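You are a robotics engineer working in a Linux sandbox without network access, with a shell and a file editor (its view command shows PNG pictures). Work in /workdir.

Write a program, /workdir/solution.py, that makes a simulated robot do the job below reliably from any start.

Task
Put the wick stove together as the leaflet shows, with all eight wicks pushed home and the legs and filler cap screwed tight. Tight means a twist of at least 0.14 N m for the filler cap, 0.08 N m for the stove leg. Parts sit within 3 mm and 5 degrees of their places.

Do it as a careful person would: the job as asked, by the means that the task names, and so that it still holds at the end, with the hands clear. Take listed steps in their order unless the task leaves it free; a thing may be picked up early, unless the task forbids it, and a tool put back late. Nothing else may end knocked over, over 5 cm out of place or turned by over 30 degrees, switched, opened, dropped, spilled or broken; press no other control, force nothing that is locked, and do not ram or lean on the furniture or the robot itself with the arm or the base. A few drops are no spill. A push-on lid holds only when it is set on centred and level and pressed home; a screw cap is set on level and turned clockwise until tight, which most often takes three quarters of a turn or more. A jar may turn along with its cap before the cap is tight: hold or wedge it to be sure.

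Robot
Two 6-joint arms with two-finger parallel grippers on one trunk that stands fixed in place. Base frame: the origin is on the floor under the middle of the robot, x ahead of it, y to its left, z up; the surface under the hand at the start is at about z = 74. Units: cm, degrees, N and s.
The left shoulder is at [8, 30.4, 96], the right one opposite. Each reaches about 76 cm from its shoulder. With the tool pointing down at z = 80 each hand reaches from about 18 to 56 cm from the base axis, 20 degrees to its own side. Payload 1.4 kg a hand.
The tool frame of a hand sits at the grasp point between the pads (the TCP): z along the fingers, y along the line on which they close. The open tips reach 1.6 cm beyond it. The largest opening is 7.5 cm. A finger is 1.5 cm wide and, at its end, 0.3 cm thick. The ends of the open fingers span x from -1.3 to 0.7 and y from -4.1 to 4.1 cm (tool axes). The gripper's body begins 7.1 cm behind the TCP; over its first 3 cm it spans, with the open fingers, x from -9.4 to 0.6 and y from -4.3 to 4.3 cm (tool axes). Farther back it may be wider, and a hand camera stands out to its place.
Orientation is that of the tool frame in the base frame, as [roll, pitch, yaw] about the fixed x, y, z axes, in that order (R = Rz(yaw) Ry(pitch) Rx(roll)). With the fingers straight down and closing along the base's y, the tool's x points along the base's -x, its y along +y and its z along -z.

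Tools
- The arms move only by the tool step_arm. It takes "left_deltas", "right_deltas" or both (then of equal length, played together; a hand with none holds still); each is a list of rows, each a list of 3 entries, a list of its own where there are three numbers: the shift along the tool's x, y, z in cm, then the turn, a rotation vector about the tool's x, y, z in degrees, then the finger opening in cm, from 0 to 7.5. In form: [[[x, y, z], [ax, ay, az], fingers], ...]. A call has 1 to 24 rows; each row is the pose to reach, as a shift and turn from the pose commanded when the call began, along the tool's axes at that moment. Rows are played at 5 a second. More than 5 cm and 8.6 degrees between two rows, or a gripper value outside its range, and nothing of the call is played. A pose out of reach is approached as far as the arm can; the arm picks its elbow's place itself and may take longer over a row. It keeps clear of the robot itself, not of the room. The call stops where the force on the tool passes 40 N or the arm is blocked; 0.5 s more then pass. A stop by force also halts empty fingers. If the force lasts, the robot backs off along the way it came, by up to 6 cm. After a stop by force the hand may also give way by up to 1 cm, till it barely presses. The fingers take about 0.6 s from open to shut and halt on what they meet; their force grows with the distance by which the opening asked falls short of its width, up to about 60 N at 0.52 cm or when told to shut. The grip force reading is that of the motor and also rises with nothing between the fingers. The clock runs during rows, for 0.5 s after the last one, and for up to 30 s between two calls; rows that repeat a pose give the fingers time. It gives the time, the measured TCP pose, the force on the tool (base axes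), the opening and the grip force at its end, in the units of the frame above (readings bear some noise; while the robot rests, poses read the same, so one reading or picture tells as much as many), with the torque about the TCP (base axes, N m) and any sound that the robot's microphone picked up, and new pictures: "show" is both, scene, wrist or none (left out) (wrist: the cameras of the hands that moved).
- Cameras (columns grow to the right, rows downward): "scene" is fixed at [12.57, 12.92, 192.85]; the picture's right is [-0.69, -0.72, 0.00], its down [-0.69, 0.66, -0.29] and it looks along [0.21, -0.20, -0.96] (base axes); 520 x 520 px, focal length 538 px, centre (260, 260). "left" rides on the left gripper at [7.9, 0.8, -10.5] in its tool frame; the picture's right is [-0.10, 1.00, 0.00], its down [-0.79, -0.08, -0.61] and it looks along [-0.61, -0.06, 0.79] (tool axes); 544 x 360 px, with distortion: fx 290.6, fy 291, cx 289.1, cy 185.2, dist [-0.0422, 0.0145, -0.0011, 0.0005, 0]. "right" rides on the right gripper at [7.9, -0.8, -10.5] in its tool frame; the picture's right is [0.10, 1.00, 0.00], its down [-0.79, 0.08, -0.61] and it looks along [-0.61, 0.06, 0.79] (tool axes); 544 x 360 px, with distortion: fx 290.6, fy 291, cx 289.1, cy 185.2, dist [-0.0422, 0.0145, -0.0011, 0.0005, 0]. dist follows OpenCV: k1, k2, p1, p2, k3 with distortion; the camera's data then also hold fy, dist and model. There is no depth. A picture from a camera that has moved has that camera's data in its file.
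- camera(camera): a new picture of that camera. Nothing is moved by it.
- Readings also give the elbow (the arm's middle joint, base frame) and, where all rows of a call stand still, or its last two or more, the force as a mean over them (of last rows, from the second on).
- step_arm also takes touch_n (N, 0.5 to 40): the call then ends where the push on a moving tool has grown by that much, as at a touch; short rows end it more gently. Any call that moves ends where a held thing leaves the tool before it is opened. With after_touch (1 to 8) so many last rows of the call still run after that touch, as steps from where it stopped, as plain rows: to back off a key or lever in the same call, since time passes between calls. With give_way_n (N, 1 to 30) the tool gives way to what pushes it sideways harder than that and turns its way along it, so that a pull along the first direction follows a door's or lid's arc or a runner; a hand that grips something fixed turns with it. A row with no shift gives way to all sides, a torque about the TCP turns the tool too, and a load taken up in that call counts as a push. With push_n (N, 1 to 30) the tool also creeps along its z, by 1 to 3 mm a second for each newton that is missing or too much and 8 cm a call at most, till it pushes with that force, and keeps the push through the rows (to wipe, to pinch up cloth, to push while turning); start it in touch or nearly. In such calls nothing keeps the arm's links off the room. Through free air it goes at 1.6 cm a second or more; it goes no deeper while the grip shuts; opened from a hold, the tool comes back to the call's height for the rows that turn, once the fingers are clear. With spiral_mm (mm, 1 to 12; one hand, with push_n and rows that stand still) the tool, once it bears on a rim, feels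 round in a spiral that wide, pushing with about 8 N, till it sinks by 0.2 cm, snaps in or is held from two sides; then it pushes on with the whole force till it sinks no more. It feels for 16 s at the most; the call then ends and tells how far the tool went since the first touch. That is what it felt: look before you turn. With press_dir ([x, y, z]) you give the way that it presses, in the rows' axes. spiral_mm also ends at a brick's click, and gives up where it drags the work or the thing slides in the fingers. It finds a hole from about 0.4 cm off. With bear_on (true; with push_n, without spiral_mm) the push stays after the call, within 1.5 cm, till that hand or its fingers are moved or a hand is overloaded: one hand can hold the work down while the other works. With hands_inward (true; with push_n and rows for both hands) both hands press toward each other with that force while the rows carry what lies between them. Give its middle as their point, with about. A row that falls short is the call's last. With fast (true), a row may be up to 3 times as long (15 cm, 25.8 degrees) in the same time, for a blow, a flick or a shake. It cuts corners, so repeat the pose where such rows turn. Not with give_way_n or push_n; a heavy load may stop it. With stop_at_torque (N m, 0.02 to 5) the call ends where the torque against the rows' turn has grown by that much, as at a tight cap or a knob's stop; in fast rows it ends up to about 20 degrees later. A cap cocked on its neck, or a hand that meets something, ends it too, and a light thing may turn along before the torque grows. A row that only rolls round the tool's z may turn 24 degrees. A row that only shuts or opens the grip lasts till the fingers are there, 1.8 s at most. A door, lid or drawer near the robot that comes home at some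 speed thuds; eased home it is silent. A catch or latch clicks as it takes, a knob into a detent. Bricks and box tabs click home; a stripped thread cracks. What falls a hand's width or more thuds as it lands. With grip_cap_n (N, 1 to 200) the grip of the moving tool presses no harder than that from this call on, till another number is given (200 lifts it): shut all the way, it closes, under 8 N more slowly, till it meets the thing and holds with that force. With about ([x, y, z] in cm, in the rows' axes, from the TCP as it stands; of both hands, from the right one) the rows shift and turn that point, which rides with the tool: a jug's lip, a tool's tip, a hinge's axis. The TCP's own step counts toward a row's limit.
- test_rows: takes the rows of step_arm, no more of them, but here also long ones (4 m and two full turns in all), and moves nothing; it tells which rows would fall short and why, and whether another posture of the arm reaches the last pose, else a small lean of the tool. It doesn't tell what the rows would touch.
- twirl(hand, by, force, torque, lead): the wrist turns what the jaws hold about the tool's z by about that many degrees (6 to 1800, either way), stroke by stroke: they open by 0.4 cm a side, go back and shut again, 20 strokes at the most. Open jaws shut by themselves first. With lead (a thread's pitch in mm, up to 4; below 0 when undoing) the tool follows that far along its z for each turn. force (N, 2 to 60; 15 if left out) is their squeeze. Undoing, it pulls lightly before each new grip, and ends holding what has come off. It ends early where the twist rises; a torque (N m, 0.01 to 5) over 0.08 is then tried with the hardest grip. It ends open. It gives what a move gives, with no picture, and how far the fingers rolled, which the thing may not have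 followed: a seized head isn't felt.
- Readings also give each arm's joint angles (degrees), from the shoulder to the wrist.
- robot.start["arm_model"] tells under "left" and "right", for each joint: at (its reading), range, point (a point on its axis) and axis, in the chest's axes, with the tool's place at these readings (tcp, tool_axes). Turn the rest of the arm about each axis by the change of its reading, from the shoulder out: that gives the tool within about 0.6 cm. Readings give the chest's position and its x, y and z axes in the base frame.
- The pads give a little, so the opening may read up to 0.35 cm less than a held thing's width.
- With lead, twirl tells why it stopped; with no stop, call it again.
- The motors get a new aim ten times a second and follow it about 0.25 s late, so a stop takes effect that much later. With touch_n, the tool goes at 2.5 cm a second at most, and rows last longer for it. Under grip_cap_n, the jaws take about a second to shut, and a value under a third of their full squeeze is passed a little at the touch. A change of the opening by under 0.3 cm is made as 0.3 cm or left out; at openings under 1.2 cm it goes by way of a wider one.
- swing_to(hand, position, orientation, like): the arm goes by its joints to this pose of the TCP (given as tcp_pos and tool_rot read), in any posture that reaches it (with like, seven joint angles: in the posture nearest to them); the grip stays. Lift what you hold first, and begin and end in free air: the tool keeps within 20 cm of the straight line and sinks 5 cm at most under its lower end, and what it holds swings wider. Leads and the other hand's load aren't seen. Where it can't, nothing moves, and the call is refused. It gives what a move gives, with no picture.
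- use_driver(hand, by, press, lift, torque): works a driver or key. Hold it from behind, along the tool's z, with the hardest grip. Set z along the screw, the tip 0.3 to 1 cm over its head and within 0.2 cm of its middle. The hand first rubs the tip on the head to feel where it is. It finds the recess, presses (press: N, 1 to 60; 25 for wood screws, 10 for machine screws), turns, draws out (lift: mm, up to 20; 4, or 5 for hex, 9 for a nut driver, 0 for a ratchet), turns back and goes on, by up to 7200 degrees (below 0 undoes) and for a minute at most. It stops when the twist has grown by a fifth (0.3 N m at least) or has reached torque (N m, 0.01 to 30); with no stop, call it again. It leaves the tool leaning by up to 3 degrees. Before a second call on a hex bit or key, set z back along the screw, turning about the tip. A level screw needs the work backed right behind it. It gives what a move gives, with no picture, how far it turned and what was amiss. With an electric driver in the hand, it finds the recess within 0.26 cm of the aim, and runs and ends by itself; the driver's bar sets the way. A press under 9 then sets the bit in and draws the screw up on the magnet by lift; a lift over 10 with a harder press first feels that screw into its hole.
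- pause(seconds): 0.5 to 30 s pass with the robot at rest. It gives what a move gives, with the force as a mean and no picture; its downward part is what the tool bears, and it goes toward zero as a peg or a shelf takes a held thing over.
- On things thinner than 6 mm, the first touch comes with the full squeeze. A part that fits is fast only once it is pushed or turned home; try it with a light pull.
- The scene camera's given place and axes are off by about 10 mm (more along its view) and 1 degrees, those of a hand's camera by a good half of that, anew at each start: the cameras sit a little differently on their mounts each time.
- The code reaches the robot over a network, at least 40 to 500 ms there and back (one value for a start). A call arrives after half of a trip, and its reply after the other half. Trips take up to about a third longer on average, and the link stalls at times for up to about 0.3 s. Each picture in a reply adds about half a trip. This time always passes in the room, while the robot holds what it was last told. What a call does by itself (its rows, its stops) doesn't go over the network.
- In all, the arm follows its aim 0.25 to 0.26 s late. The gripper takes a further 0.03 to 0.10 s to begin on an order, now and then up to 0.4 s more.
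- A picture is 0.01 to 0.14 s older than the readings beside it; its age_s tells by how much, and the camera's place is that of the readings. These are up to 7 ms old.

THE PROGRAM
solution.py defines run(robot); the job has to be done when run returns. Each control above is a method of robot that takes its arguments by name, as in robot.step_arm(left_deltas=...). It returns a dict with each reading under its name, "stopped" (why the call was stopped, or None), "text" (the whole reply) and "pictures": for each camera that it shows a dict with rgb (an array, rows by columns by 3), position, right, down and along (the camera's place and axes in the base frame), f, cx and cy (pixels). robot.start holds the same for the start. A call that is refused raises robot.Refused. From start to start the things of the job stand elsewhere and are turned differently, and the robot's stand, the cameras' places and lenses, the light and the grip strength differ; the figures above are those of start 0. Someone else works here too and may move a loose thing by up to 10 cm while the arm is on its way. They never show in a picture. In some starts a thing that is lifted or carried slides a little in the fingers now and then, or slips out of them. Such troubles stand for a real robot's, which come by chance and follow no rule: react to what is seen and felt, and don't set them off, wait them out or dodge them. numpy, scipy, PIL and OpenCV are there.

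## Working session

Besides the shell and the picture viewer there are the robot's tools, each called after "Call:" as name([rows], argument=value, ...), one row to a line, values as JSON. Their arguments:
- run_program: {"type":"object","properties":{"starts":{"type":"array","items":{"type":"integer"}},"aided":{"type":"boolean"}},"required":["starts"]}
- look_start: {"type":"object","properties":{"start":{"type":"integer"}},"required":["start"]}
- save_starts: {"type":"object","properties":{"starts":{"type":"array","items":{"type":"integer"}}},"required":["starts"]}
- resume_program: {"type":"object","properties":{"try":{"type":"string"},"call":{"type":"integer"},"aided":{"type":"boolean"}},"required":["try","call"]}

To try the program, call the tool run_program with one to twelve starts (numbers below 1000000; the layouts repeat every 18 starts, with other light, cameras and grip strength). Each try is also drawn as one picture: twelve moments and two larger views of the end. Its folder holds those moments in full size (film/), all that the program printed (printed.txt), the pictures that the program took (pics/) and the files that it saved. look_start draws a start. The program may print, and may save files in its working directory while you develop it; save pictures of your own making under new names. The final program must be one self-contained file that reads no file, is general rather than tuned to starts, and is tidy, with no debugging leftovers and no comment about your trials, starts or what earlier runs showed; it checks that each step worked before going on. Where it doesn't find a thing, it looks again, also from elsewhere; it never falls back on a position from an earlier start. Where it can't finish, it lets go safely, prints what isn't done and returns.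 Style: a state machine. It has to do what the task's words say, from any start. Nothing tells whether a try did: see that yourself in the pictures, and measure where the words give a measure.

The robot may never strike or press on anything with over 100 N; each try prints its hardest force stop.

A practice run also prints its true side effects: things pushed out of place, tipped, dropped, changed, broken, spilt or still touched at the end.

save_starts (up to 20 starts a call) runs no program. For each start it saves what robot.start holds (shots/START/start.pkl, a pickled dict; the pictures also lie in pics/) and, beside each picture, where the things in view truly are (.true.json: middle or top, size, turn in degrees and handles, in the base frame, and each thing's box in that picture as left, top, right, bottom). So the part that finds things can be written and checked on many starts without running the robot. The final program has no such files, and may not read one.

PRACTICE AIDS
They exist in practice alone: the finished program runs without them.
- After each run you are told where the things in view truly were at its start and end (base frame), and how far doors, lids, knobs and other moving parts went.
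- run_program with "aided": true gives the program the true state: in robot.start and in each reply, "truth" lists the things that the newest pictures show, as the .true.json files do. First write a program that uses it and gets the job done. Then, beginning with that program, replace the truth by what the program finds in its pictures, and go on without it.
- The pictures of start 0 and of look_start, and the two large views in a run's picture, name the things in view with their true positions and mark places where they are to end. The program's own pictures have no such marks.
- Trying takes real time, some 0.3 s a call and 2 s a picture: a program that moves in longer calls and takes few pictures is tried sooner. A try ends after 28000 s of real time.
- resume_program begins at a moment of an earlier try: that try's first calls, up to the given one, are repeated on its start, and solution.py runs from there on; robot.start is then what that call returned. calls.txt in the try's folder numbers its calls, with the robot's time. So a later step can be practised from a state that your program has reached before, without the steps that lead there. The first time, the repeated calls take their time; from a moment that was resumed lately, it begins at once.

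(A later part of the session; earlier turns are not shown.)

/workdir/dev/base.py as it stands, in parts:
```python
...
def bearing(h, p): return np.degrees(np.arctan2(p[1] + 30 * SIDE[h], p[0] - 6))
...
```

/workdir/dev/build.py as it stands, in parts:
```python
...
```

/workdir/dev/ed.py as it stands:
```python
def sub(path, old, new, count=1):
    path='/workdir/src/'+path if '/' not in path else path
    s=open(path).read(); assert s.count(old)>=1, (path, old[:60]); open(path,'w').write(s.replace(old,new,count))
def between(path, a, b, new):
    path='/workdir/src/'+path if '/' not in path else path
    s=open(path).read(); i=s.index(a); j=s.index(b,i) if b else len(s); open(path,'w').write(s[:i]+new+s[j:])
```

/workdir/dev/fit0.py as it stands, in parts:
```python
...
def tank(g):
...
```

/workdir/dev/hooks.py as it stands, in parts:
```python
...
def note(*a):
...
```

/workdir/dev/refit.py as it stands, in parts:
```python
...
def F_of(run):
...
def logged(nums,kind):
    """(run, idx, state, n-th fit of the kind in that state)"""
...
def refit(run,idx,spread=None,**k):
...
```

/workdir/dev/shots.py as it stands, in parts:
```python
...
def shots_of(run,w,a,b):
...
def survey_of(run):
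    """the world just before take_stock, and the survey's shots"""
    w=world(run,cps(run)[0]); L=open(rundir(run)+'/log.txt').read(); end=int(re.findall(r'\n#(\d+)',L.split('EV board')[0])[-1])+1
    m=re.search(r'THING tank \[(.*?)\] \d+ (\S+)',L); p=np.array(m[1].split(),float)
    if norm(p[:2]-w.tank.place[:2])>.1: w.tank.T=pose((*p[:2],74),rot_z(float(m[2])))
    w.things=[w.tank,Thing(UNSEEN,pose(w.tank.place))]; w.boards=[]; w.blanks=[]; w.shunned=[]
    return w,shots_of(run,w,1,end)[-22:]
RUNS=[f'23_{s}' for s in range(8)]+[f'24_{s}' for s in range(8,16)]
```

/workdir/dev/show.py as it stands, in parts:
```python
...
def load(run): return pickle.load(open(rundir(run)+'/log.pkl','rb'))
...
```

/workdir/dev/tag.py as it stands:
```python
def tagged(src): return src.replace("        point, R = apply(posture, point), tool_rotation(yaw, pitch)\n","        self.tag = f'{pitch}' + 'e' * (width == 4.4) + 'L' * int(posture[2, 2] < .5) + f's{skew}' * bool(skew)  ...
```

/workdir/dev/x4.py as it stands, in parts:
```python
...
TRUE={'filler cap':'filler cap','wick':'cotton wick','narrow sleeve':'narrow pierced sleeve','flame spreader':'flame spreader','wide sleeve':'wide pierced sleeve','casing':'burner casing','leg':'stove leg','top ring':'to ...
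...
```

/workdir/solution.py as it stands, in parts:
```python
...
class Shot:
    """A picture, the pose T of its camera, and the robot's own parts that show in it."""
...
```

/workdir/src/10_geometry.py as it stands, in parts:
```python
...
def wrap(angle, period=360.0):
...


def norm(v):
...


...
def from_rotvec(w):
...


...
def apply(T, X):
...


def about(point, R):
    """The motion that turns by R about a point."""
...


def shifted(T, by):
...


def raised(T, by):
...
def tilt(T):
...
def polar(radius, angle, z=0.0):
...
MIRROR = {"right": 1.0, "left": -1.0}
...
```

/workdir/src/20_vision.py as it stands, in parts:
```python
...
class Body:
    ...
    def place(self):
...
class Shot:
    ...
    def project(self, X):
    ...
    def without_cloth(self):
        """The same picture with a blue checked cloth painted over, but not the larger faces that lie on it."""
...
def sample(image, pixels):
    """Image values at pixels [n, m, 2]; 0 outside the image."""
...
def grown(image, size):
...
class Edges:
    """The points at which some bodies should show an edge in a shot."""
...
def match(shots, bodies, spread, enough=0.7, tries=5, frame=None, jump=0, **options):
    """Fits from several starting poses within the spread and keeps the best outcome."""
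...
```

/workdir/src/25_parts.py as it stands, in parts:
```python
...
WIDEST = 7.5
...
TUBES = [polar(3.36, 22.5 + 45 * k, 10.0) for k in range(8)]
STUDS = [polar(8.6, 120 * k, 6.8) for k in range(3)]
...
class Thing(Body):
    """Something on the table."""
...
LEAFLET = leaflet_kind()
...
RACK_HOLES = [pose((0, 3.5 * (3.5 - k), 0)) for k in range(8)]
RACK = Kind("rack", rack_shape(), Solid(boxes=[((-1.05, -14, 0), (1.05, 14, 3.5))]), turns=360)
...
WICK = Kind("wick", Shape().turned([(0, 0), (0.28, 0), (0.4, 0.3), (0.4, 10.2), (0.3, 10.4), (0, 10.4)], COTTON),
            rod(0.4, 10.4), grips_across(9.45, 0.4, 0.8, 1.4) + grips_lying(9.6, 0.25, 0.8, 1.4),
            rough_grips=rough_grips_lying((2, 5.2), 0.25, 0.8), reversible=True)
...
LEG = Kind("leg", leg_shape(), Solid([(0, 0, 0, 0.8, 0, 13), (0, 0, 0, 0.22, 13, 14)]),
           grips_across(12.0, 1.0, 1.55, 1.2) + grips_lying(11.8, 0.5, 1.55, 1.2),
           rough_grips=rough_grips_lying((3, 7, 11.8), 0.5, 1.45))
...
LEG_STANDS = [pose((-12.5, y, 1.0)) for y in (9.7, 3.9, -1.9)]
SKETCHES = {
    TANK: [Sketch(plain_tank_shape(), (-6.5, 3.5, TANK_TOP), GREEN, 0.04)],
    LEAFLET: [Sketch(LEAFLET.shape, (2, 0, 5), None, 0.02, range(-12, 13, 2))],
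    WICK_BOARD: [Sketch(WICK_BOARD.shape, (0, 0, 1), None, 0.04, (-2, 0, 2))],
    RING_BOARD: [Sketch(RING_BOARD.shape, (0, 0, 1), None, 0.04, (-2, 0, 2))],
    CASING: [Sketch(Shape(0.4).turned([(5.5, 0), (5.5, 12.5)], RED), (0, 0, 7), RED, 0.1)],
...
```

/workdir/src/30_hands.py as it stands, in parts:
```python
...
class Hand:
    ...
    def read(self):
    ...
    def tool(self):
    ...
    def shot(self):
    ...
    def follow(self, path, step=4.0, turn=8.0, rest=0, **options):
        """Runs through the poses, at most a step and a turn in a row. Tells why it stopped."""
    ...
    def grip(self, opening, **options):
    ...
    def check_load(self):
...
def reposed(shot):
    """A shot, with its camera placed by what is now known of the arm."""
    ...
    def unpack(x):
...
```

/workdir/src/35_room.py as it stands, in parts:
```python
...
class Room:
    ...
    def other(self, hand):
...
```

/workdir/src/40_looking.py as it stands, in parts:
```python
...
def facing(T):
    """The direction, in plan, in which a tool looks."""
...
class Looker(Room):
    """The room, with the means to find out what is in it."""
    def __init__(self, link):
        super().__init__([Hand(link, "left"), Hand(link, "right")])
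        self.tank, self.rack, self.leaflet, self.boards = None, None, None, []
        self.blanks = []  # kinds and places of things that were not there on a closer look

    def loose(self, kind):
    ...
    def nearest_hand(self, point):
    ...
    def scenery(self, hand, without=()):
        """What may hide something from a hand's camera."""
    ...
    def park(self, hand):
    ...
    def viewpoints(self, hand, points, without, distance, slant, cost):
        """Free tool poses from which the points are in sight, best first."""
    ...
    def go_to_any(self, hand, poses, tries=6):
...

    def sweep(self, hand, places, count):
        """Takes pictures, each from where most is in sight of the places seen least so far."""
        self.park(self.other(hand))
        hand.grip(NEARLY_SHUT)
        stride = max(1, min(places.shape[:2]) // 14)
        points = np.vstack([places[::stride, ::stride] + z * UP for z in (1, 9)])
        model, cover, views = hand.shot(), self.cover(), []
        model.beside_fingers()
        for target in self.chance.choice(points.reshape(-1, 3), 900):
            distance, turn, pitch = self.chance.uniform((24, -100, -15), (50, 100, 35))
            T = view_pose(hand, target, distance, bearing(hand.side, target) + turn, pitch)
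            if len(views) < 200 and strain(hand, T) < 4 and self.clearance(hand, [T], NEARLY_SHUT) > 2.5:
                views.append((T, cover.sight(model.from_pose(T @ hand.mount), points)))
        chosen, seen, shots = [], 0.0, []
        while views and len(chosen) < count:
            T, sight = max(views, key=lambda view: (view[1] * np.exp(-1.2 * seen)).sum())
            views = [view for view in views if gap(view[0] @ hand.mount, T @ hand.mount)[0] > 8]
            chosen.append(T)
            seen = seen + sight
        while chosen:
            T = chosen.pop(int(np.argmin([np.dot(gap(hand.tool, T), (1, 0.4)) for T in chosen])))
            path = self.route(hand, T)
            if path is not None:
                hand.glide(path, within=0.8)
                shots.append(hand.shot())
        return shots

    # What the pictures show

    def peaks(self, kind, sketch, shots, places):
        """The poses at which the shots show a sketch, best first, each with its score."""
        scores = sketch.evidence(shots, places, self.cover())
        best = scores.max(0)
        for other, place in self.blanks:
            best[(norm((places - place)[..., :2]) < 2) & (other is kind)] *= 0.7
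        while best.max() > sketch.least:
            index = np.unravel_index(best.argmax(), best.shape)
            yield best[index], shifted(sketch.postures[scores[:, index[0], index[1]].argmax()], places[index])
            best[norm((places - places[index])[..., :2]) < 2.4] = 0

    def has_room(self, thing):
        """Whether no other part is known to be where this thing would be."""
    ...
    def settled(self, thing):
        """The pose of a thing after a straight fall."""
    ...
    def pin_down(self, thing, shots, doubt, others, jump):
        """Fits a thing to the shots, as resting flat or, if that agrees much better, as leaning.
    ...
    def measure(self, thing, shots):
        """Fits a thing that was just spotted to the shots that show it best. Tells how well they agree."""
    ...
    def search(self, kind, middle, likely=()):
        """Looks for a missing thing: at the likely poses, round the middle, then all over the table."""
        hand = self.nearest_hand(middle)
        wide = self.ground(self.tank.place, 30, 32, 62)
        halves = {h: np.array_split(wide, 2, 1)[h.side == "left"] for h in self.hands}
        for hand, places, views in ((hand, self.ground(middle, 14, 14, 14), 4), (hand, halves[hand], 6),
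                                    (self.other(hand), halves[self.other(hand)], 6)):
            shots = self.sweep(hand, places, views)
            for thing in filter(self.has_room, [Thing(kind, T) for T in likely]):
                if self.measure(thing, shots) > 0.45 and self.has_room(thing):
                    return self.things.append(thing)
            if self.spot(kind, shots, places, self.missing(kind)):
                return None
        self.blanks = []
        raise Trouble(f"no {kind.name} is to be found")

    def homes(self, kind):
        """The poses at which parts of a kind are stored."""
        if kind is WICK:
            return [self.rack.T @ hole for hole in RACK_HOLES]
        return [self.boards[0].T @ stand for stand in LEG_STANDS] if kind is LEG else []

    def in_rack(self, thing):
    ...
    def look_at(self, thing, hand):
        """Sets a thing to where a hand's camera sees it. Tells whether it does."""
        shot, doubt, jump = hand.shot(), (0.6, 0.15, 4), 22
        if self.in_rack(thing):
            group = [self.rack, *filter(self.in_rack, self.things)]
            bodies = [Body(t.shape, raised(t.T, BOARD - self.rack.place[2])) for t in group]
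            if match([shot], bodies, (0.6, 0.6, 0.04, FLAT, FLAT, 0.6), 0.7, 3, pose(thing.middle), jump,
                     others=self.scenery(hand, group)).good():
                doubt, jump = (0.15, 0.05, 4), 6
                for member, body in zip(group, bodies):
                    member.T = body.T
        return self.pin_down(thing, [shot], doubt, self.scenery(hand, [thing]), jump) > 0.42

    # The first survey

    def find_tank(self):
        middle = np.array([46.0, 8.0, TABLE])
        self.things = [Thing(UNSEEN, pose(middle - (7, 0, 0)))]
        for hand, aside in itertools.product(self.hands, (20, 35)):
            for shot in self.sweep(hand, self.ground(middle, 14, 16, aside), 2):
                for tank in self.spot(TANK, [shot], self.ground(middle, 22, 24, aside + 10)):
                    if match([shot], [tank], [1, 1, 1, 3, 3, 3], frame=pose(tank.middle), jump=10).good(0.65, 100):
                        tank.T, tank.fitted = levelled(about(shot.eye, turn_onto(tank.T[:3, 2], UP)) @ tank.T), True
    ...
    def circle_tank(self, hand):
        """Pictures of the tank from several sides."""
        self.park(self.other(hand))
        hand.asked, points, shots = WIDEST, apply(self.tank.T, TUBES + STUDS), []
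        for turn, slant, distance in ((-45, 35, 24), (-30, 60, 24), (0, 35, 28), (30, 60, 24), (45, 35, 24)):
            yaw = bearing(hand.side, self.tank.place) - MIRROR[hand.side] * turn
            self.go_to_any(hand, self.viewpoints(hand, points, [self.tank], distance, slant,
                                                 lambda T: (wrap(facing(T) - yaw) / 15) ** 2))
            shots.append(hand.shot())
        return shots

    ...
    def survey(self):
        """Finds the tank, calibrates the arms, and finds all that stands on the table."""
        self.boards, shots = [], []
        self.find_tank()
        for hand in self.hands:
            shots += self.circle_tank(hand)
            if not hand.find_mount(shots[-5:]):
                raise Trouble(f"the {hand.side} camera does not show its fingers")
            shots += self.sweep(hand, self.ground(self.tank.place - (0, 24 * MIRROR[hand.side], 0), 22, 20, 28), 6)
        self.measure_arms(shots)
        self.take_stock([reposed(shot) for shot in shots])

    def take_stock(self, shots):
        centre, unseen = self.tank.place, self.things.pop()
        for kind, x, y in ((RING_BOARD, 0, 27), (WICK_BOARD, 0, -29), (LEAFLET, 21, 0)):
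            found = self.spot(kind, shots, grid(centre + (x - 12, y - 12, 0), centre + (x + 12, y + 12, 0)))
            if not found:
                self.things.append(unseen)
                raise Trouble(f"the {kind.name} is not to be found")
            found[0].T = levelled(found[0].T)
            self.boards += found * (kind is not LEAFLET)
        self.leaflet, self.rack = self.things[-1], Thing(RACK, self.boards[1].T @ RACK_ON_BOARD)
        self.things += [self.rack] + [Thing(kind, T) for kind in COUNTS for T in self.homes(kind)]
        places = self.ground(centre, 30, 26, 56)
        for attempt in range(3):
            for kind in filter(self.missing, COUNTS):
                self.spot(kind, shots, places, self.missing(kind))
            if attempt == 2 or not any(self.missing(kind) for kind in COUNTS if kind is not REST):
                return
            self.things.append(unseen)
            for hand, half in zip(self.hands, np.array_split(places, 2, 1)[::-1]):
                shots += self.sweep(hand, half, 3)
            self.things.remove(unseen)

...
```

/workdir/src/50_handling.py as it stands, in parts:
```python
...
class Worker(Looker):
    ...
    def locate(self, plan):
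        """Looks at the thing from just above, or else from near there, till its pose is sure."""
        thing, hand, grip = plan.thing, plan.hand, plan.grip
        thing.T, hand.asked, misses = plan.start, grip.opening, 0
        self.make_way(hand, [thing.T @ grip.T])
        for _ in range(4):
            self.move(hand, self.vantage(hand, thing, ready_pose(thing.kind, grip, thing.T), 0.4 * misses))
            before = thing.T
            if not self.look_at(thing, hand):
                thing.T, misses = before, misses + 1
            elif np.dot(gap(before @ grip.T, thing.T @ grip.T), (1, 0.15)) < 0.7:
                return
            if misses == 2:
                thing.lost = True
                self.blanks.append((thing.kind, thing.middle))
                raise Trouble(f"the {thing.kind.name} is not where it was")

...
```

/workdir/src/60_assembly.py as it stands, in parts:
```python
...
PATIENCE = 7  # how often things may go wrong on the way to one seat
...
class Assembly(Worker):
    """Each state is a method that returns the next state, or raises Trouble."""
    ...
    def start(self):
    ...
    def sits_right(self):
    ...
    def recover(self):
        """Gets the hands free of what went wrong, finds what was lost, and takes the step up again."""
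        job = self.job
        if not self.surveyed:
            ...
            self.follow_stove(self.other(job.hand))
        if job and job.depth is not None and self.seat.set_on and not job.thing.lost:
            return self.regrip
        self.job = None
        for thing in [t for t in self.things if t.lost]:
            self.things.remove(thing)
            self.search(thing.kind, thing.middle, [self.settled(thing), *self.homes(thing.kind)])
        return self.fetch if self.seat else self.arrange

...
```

View /tmp/a.png

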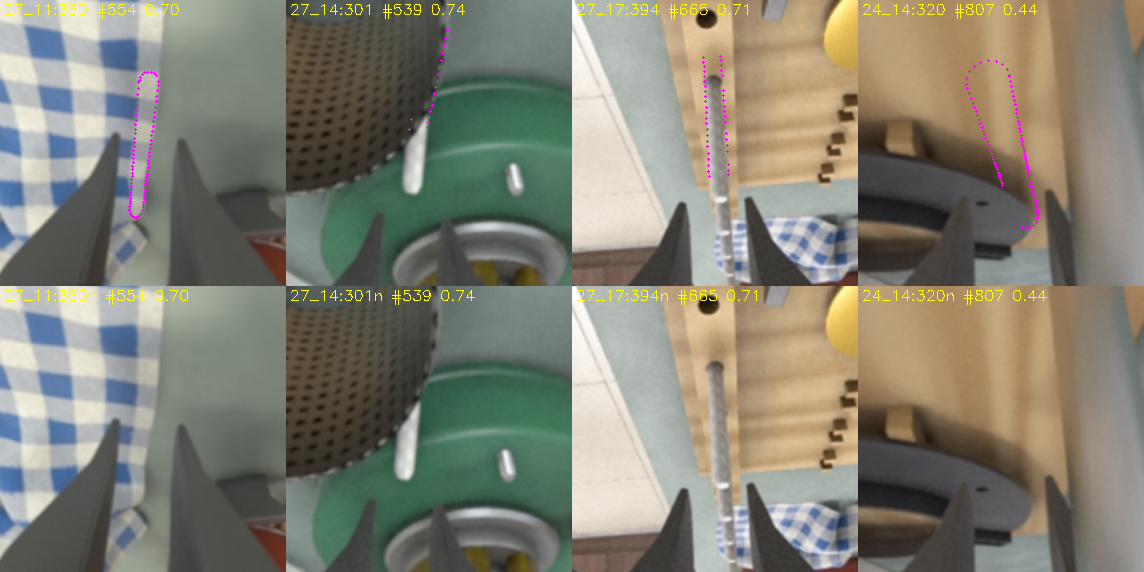

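```bash
cd /workdir && cat > /tmp/e.py <<'E'
exec(open('/workdir/dev/ed.py').read())
L='40_looking.py'
between(L,'''            shots = self.sweep(hand, places, views)
''','''        self.blanks = []
        raise''','''            shots = [shot.without_cloth() for shot in self.sweep(hand, places, views)]
            peaks = [(0.5, T) for T in likely]
            for sketch in SKETCHES[kind]:
                peaks += itertools.islice(self.peaks(kind, sketch, shots, places), 8)
            scores = {Thing(kind, T): score for score, T in peaks}
            merits = {thing: score * self.measure(thing, shots) for thing, score in scores.items()}
            for thing in sorted(merits, key=merits.get, reverse=True)[:3]:
                if merits[thing] > 0.1 and self.bears_out(thing):
                    return
''')
sub(L,'''    def homes(self, kind):
        """The poses at which parts of a kind are stored."""
        if kind is WICK:
            return [self.rack.T @ hole for hole in RACK_HOLES]
        return [self.boards[0].T @ stand for stand in LEG_STANDS] if kind is LEG else []
''','''    def bears_out(self, thing):
        """Adds a thing if close looks from two of three sides show it at one place."""
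        hand, places = self.nearest_hand(thing.middle), []
        self.things.append(thing)
        try:
            self.park(self.other(hand))
            for turn in (-45, 45, 0):
                self.view_from(hand, thing, apply(thing.T, thing.kind.hull), turn, 35, 17 + thing.kind.height / 2)
                if self.look_at(thing, hand):
                    if any(norm(thing.middle - place) < 1.0 for place in places):
                        return True
                    places.append(thing.middle)
        except Trouble:
            pass
        self.things.remove(thing)
        self.blanks.append((thing.kind, thing.middle))
        return False

    def homes(self, kind):
        """The free ones of the poses at which parts of a kind are stored."""
        base, poses = {WICK: (self.rack, RACK_HOLES), LEG: (self.boards[0], LEG_STANDS)}.get(kind, (None, []))
        return [base.T @ T for T in poses if self.has_room(Thing(kind, base.T @ T))]
''')
sub(L,'''            yield best[index], shifted(sketch.postures[scores[:, index[0], index[1]].argmax()], places[index])
''','''            T = shifted(sketch.postures[scores[:, index[0], index[1]].argmax()], places[index])
            if self.has_room(Thing(kind, T)):
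                yield best[index], T
''')
sub(L,'''    def sweep(self''','''    def view_from(self, hand, thing, points, turn, slant, distance):
        """Brings a camera to see some points on a thing, turned so far from straight ahead."""
        yaw, hand.asked = bearing(hand.side, thing.middle) + turn, WIDEST
        self.go_to_any(hand, self.viewpoints(hand, points, [thing], distance, slant,
                                             lambda T: (wrap(facing(T) - yaw) / 15) ** 2))

    def sweep(self''')
between(L,'''        hand.asked, points, shots = WIDEST, apply(self.tank.T''','''            shots.append(hand.shot())
        return shots

    def measure_arms''','''        points, shots = apply(self.tank.T, TUBES + STUDS), []
        for turn, slant, distance in ((-45, 35, 24), (-30, 60, 24), (0, 35, 28), (30, 60, 24), (45, 35, 24)):
            self.view_from(hand, self.tank, points, -MIRROR[hand.side] * turn, slant, distance)
''')
sub(L,'''        return self.pin_down(thing, [shot], doubt, self.scenery(hand, [thing]), jump) > 0.42
''','''        before = thing.T
        for view in (shot.without_cloth(), shot):
            if self.pin_down(thing, [view], doubt, self.scenery(hand, [thing]), jump) > 0.42:
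                return True
            thing.T = before
        return False
''')
A='60_assembly.py'
sub(A,'''        if job and job.depth is not None and self.seat.set_on and not job.thing.lost:
            return self.regrip
''','''        if job and job.depth is not None and job.thing.lost:
            self.sits_right()
        if job and job.depth is not None and self.seat.set_on and not job.thing.lost:
            return self.regrip
''')
sub(A,'[self.settled(thing), *self.homes(thing.kind)]','[thing.T, self.settled(thing), *self.homes(thing.kind)]')
E
python3 /tmp/e.py; grep -n "homes" src/*.py; for r in 24_9 24_14; do grep -n -B6 "slipped" runs/0${r%_*}_start${r#*_}/log.txt | cut -c1-140 | head -9; done
```

```text
src/40_looking.py:284:    def homes(self, kind):
src/40_looking.py:369:        self.things += [self.rack] + [Thing(kind, T) for kind in COUNTS for T in self.homes(kind)]
src/60_assembly.py:85:            self.search(seat.kind, self.tank.place, self.homes(seat.kind))
src/60_assembly.py:190:            self.search(thing.kind, thing.middle, [thing.T, self.settled(thing), *self.homes(thing.kind)])
872-#531 t848 l 6x 0.0cm 0d > 34.91,30.95,91.98 F -1,-1,-0 Mz 0.03 o 2.8  
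873-#532 t850 l 6x 0.4cm 0d > 35.19,30.70,91.91 F 1,0,1 Mz 0.0 o 2.8  
874-   fit272 leg [533] a=0.77 n=111 d=-0.33,0.17,-0.08 r=0.1,-0.0,-0.0
875-#534 t852 l 6x 4.4cm 0d > 34.88,30.93,87.59 F -0,-1,2 Mz 0.0 o 2.8  
876-#535 t853 l 1x 0.0cm 0d > 34.89,30.93,87.61 F -0,-0,0 Mz 0.0 o 1.5  
877-#536 t855 l 5x 4.5cm 0d > 34.86,30.76,92.08 F 0,1,1 Mz -0.02 o 0.0 STOP stopped in row 5 (left hand): the held thing left the tool; the 
878:!! TROUBLE the leg slipped out of the fingers
973-   fit287 leg [630] a=0.49 n=130 d=-0.63,0.13,-0.39 r=-2.1,4.8,-0.2
974-#631 t1048 l 6x 4.2cm 0d > 29.99,52.34,87.08 F -0,-0,2 Mz -0.01 o 2.69  
975-#632 t1050 l 6x 0.0cm 0d > 29.97,52.32,86.92 F 2,2,0 Mz 0.0 o 2.69  
976-#633 t1052 l 6x 0.2cm 0d > 30.19,52.48,86.96 F 0,1,0 Mz -0.02 o 2.69  
977-#634 t1053 l 1x 0.0cm 0d > 30.19,52.48,86.98 F -1,0,-1 Mz 0.0 o 1.44  
978-#635 t1054 l 5x 4.5cm 0d > 30.35,52.47,91.35 F -1,0,-2 Mz -0.04 o 0.0 STOP stopped in row 5 (left hand): the held thing left the tool; t
979:!! TROUBLE the leg slipped out of the fingers
```

```bash
cd /workdir && cat > /tmp/s2.py <<'E'
exec(open('/workdir/dev/refit.py').read())
n=0
for kind in ('filler cap','wick','narrow sleeve','flame spreader','wide sleeve','casing','leg','top ring','pan rest'):
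    for run,idx,state,k in logged([23,24,27],kind):
        if state!='pick_up': continue
        F=F_of(run)[idx]
        if F['agreement']<0.42 or len(F['shots'])>1: continue
        shots,b0,b1,oth=unpack(run,F)
        if not b0: continue
        p=shots[0].without_cloth(); n+=1
        px=shots[0].project(Edges(shots[0],b1,oth).X)[None]
        if px.shape[1]==0: continue
        ch=sample(grown((p.rgb!=shots[0].rgb).any(2).astype(np.float32),7),px).mean()
        if ch>0.05:
            o=refit(run,idx)[0]; o2=match([p],b0,F['spread'],*F['a'],**{**F['k'],'others':oth}); c=F['before'][0][1][:3,3]
            print(run,idx,kind,'%.2f'%ch,'plain %.2f painted %.2f'%(o.agreement,o2.agreement),(apply(o.motion,c)-apply(o2.motion,c)).round(2))
print(n)
E
time python3 /tmp/s2.py
```

```text
24_12 69 wick 0.27 plain 0.83 painted 0.70 [-0.05  0.11 -0.03]
24_15 139 wick 0.25 plain 0.82 painted 0.74 [ 0.15 -0.83  0.21]
24_8 151 wick 0.29 plain 0.70 painted 0.56 [ 0.   -0.53  0.22]
24_8 152 wick 0.36 plain 0.74 painted 0.68 [ 0.14 -1.15  0.17]
24_8 153 wick 0.06 plain 0.82 painted 0.81 [ 0.02  0.27 -0.05]
24_8 154 wick 0.31 plain 0.86 painted 0.79 [-0.03 -0.5   0.08]
24_8 156 wick 0.27 plain 0.79 painted 0.62 [ 0.01 -0.66  0.24]
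24_8 157 wick 0.06 plain 0.72 painted 0.70 [0.08 0.07 0.04]
24_8 158 wick 0.21 plain 0.70 painted 0.63 [0.04 0.2  0.12]
24_8 159 wick 0.10 plain 0.83 painted 0.73 [ 0.01  0.09 -0.01]
24_8 161 wick 0.32 plain 0.70 painted 0.60 [-0.01 -1.1   0.32]
24_8 175 wick 0.73 plain 0.88 painted 0.43 [-0.01 -0.64  0.44]
24_8 176 wick 0.58 plain 0.93 painted 0.65 [-0.01  0.04  0.  ]
27_0 151 wick 0.29 plain 0.90 painted 0.79 [ 0.02 -0.03  0.01]
27_11 360 wick 1.00 plain 0.70 painted 0.29 [-0.23 -0.42  0.4 ]
27_11 364 wick 1.00 plain 0.73 painted 0.35 [-0.06  1.96  0.09]
27_11 368 wick 1.00 plain 0.73 painted 0.36 [-0.88 -1.42 -0.19]
27_8 184 wick 0.33 plain 0.79 painted 0.64 [-0.01  0.05 -0.01]
27_8 199 wick 0.65 plain 0.92 painted 0.38 [-0.05 -0.06 -0.  ]
24_14 197 narrow sleeve 0.46 plain 0.95 painted 0.73 [-0.23  0.13  0.12]
24_15 364 pan rest 0.31 plain 0.84 painted 0.80 [-0.02  0.03  0.03]
24_15 365 pan rest 0.17 plain 0.84 painted 0.82 [-0.02  0.01  0.01]
24_15 379 pan rest 0.40 plain 0.90 painted 0.73 [-0.08  0.1   0.28]
24_15 380 pan rest 0.43 plain 0.90 painted 0.76 [-0.07  0.08  0.27]
27_0 360 pan rest 0.44 plain 0.94 painted 0.89 [0.02 0.17 0.13]
27_0 382 pan rest 0.56 plain 1.00 painted 0.83 [0.01 0.22 0.17]
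27_0 469 pan rest 1.00 plain 0.50 painted 0.19 [-0.14 -1.72  0.66]
27_0 473 pan rest 0.53 plain 0.51 painted 0.22 [-1.44 -0.17 -1.74]
27_9 382 pan rest 0.32 plain 0.73 painted 0.60 [ 0.02 -0.13 -0.11]
27_9 386 pan rest 0.29 plain 0.76 painted 0.65 [ 0.01 -0.07 -0.09]
402
real	1m1.909s
user	0m58.301s
sys	0m3.822s
```

```bash
cd /workdir && cat > /tmp/e.py <<'E'
exec(open('/workdir/dev/ed.py').read())
L='40_looking.py'
between(L,'''        before = thing.T
        for view in (shot.without_cloth''','''
    # The first survey''','''        shot = shot if tilt(thing.T) < 45 else shot.without_cloth()
        return self.pin_down(thing, [shot], doubt, self.scenery(hand, [thing]), jump) > 0.42
''')
sub(L,'''        self.take_stock([reposed(shot) for shot in shots])''','''        self.take_stock([reposed(shot).without_cloth() for shot in shots])''')
sub(L,'''                shots += self.sweep(hand, half, 3)''','''                shots += [shot.without_cloth() for shot in self.sweep(hand, half, 3)]''')
E
python3 /tmp/e.py; cat dev/t_stock.py; cat dev/t_plan.py
```

```text
exec(open('/workdir/dev/shots.py').read())
for run in (RUNS[int(sys.argv[1])::2] if len(sys.argv[1])==1 else sys.argv[1:]):
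    w,shots=survey_of(run); TT=true_things(run,w); w.sweep=lambda *a:[]; t0=time.time(); M={}; me=w.measure
    def measure(t,s): M[t]=me(t,s); return M[t]
    w.measure=measure; old={t.kind:t for t in world(run,cps(run)[0]).things}; w.take_stock(shots); out=[]
    for t in w.things:
        if t in M:
            d=min([norm((c-t.middle)[:2]) for k,c in TT if k is t.kind] or [norm(old[t.kind].place-t.place)])
            out.append(f"{t.kind.name.split()[-1 if t.kind not in(WIDE,NARROW) else 0][:4]}{M[t]:.2f}".replace('0.','.')+(f'?{t.middle[:2].round().astype(int)}' if d>1.3 else '')+(f't{tilt(t.T):.0f}' if tilt(t.T)>3 else ''))
    print(run,*out,len(M),'%.0fs'%(time.time()-t0),flush=True)
exec(open('/workdir/dev/surv.py').read())
NAMES={'narrow pierced sleeve':NARROW,'flame spreader':SPREADER,'wide pierced sleeve':WIDE,'burner casing':CASING,'pan rest':REST}
K={k.name:k for k in globals().values() if isinstance(k,Kind)}
def layout(s):
    S=surv(s); w=Assembly(FL(S['start'])); w.things=[Thing(K[n],T) for n,T in pickle.load(open(f'/workdir/dev/lay{s}.pkl','rb'))]
    w.tank=w.things[0]; w.tank.fitted=True; w.boards=w.things[1:3]
    tt=[t for t in S['all'] if t['name']=='stove tank'][0]; M=w.tank.T@inverse(pose((*tt['centre'][:2],74),rot_z(tt['yaw']+90)))
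    for t in S['all']:
        if t['name'] in NAMES:
            k=NAMES[t['name']]; c=apply(M,t['centre']); L=[x for x in w.things if x.kind is k]
            if min([norm(x.middle-c) for x in L],default=99)>2:
                if len(L)==COUNTS[k]: w.things.remove(L[-1])
                R=rot_z(t['yaw'])@(rot_x(90) if t['tilt']>60 else np.eye(3)); w.things.append(Thing(k,pose(c,R)@pose(-k.height/2*UP)))
    for t in w.loose(REST):
        if abs(wrap(tilt(t.T),90))<4:
            k=2 if tilt(t.T)<45 else 1; t.T=about(t.middle,turn_onto(t.T[:3,k]*np.sign(t.T[2,k]),UP))@t.T; t.T=raised(t.T,w.level(t.middle)-apply(t.T,REST.hull)[:,2].min())
    if w.missing(CAP): w.things.append(Thing(CAP,pose((22,47,74))))
    return w
if __name__=='__main__':
  for s in map(int,sys.argv[1:]):
    w=layout(s); out=[]; t0=time.time(); w.things=[t for t in w.things if t.place[0]>18]; w.draw_tank_near=lambda:0
    while w.arrange()!=w.choose: w.job.thing.T=w.job.goal; out.append(f'clear {w.job.thing.kind.name} {w.job.goal[:3,3]}')
    w.tank.T[0,3]-=w.way_in()*(w.way_in()>=3)
    while w.open_seats():
        w.choose(); seat=w.seat
        if not w.loose(seat.kind): seat.thing=1; continue
        txt=seat.kind.name.split()[-1][:3]+':'
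        for hop in range(4):
            things=sorted(w.loose(seat.kind),key=lambda t:norm(t.place-w.tank.place))[:3]; thing=things[0]
            try: p=w.plan(things,w.tank.T@seat.T,seat)
            except Trouble: txt+=f'NONE{thing.place[:2].round().astype(int)}t{tilt(thing.T):.0f}'; break
            thing=p.thing; thing.T=p.goal; sw=''
            if p.direct and seat.torque: lo,hi=w.swing(p.hand,thing,p.goal@p.grip.T,p.goal[:3,3],p.grip.opening,5); sw=f'/{hi-lo}'
            txt+=f"{p.hand.side[0]}{p.grip.tag}{sw}"+(f'({p.price:.0f})' if p.price>12 else '')
            if p.direct: break
            txt+=f">{'F' if p.goal[2,3]>85 else 'T'}{'l' if tilt(p.goal)>45 else ''}>"
        if seat.kind in (CAP,REST) or p.price>12 or 'NONE' in txt or '>' in txt: out.append(txt)
        thing.T=w.tank.T@seat.T; thing.fitted=True; seat.thing=thing
    print(s,w.tank.place[:2].round(),' '.join(out).replace('wic:',''),'%.0fs'%(time.time()-t0),flush=True)
```

```bash
cd /workdir && cat > /tmp/e.py <<'E'
exec(open('/workdir/dev/ed.py').read())
L='40_looking.py'
sub(L,'''[reposed(shot).without_cloth() for shot in shots]''','''[reposed(shot) for shot in shots]''')
sub(L,'''[shot.without_cloth() for shot in self.sweep(hand, half, 3)]''','''self.sweep(hand, half, 3)''')
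sub(L,'''[shot.without_cloth() for shot in self.sweep(hand, places, views)]''','''self.sweep(hand, places, views)''')
sub(L,'shots.append(hand.shot())','shots.append(hand.shot().without_cloth())',2)
sub('/workdir/dev/shots.py','return w,shots_of(run,w,1,end)[-22:]','return w,[s.without_cloth() for s in shots_of(run,w,1,end)[-22:]]')
sub('/workdir/dev/t_plan.py','w.boards=w.things[1:3]','w.boards=w.things[1:3]; w.rack=[t for t in w.things if t.kind is RACK][0]; w.leaflet=[t for t in w.things if t.kind is LEAFLET][0]')
E
python3 /tmp/e.py; (python3 dev/t_stock.py 0 > /tmp/st0.txt 2>&1 &) ; timeout 570 python3 dev/t_stock.py 1 > /tmp/st1.txt 2>&1; cat /tmp/st0.txt /tmp/st1.txt
```

```text
23_0 ring.69 wick.62 leaf.63 casi.62t5 wide.74 narr.70 spre.70 ring.62 cap.61 rest.63 rest.50 23 73s
23_2 ring.69 wick.47 leaf.69?[65 10] casi.58 wide.69 narr.75 spre.44 ring.62 cap.85 rest.70?[ 44 -38] rest.67 25 82s
23_4 ring.73 wick.49 leaf.48 casi.54t6 wide.66 narr.73 spre.82 ring.78 cap1.00 rest.83?[37 -4] rest.70 rest.39 26 65s
23_6 ring.75 wick.58 leaf.67 casi.62t8 wide.69 narr.62 spre.83 ring.61 cap.95 rest.95 rest.85 rest.70?[ 30 -10] 24 53s
24_8 ring.71 wick.52 leaf.58 casi.54 wide.63 narr.58 spre.80 ring.77 cap.64 rest.69 rest.55?[42  8]t21 25 83s
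24_10 ring.70 wick.42 leaf.62 casi.45 wide.74 narr.69 spre.90 ring.64 cap.88 rest.56 rest.46 25 77s
24_12 ring.81 wick.63 leaf.62 casi.74 wide.82 narr.63 spre.90 ring.73 cap.92 rest.89?[ 53 -45] rest.98 rest.60t9 22 59s
23_1 ring.82 wick.53 leaf.65 casi.54t6 wide.71 narr.77 spre.62 ring.57 cap1.00 rest.99 rest.78 rest.83?[ 34 -40] 24 60s
23_3 ring.73 wick.38 leaf.71 casi.57 wide.74 narr.57 spre.52 ring.65 cap.95 rest.96?[ 67 -30] rest.59 rest.66t90 26 89s
23_5 ring.71 wick.58 leaf.67 casi.50t8 wide.72 narr.53 spre.90 ring.87 cap.63 rest.70?[ 26 -18] rest.69 rest.85 24 58s
23_7 ring.80 wick.42 leaf.65 casi.64 wide.55 narr.82 spre.38 ring.74 cap.92 rest.88 rest.56 rest.71t90 24 75s
24_9 ring.73 wick.45 leaf.61 casi.40 wide.74 narr.63 spre.61 ring.75 cap.95 rest.59 rest.42?[ 40 -47]t11 28 89s
24_11 ring.69 wick.48 leaf.76 casi.58t7 wide.73t9 narr.87 spre.60 ring.70 cap.85 rest.87 rest.60 rest.57t5 30 63s
24_13 ring.86 wick.41 leaf.55 casi.62 wide.54 narr.49 spre.51 ring.66 cap.97 rest.86?[ 61 -22] rest.68 rest.51t90 29 82s
```

```bash
cd /workdir && cat > dev/x7.py <<'E'
# after x4.py: DROPS={start:[kinds]} -> each thing of these kinds is dropped once after its lift (max 3); give_up skips the seat
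START=int(re.findall(r'\d+',os.getcwd())[-1]) if (re:=__import__('re')) and re.findall(r'\d+',os.getcwd()) else -1
_carry=Assembly.carry; DROPPED=[]; _rng=np.random.default_rng(START+1)
def carry(self):
    k=self.seat.kind; key=round(float(self.hands[0].link.robot.start['left_tcp_pos'][0]),2)
    if k in DROPS.get(STARTS.get(key),()) and self.seat not in DROPPED and sum(s.kind is k for s in DROPPED)<3:
        DROPPED.append(self.seat); h=self.job.hand; rng=np.random.default_rng(int(key*100)+len(DROPPED))
        h.follow([raised(about(h.tool[:3,3],from_rotvec(polar(12,rng.uniform(0,360))))@h.tool,2.5)],1.0); note('   DROP',h.load.middle)
        h.grip(self.job.grip.opening); h.grip(0); h.check_load()
    return _carry(self)
Assembly.carry=carry
_give=Assembly.give_up
def give_up(self):
    if self.seat in DROPPED and self.troubles==PATIENCE+1:
        _give(self); note('!! TROUBLE SKIPPED'); self.seats.remove(self.seat); return self.choose
    return _give(self)
Assembly.give_up=give_up
_bears=Looker.bears_out
def _bo(self,thing):
    note('   CANDIDATE',thing.middle,round(tilt(thing.T))); r=_bears(self,thing)
    note('   BEARS',r,thing.middle,round(tilt(thing.T)),[(t['centre'],t.get('tilt')) for t in self.hands[0].link.state.get('truth',[]) if t['name']==TRUE[thing.kind.name] and t.get('tilt',0)>20]); return r
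Looker.bears_out=_bo
E
python3 - <<'E'
import pickle
print({round(float(pickle.load(open(f'/workdir/shots/{s}/start.pkl','rb'))['left_tcp_pos'][0]),2):s for s in range(18)})
E
sleep 60; cat /tmp/st0.txt | tail -1; timeout 400 python3 dev/t_plan.py 17 11 14 3
```

```text
{31.24: 0, 29.34: 1, 29.52: 2, 29.64: 3, 30.32: 4, 29.09: 5, 31.6: 6, 31.97: 7, 29.46: 8, 27.34: 9, 26.87: 10, 28.59: 11, 29.81: 12, 27.52: 13, 26.62: 14, 26.2: 15, 26.1: 16, 30.76: 17}
24_14 ring.72 wick.41 leaf.54 casi.69 wide.66 narr.57 spre.48 ring.72 cap.92 rest.67?[ 64 -19]t26 rest.62 rest.67 29 70s
17 [49. 15.] cap:l30/130 res:l20e res:l30 res:r-20eLs10(49)>Tl>l45eL(16) 79s
11 [47.  6.] cap:l30/130 res:l20e res:r40e res:r30 49s
14 [46. 14.] cap:l20/110 res:r10(18)>T>l20e res:r40e res:r40e 71s
3 [48.  4.] cap:l20/110 res:r10(23)>T>l40e res:r50e res:l45eL(19) 95s
```

```bash
cd /workdir && cat > dev/starts.txt <<'E'
STARTS={31.24: 0, 29.34: 1, 29.52: 2, 29.64: 3, 30.32: 4, 29.09: 5, 31.6: 6, 31.97: 7, 29.46: 8, 27.34: 9, 26.87: 10, 28.59: 11, 29.81: 12, 27.52: 13, 26.62: 14, 26.2: 15, 26.1: 16, 30.76: 17}
E
python3 dev/build.py x4.py x7.py "$(cat dev/starts.txt)" 'DROPS={17:[LEG],11:[LEG],5:[LEG],6:[REST],4:[CAP,WICK]}' && python3 -c "exec(open('solution.py').read()); print('ok')" && cp -r src bak/src_run28
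```

```text
2641 lines
ok
```

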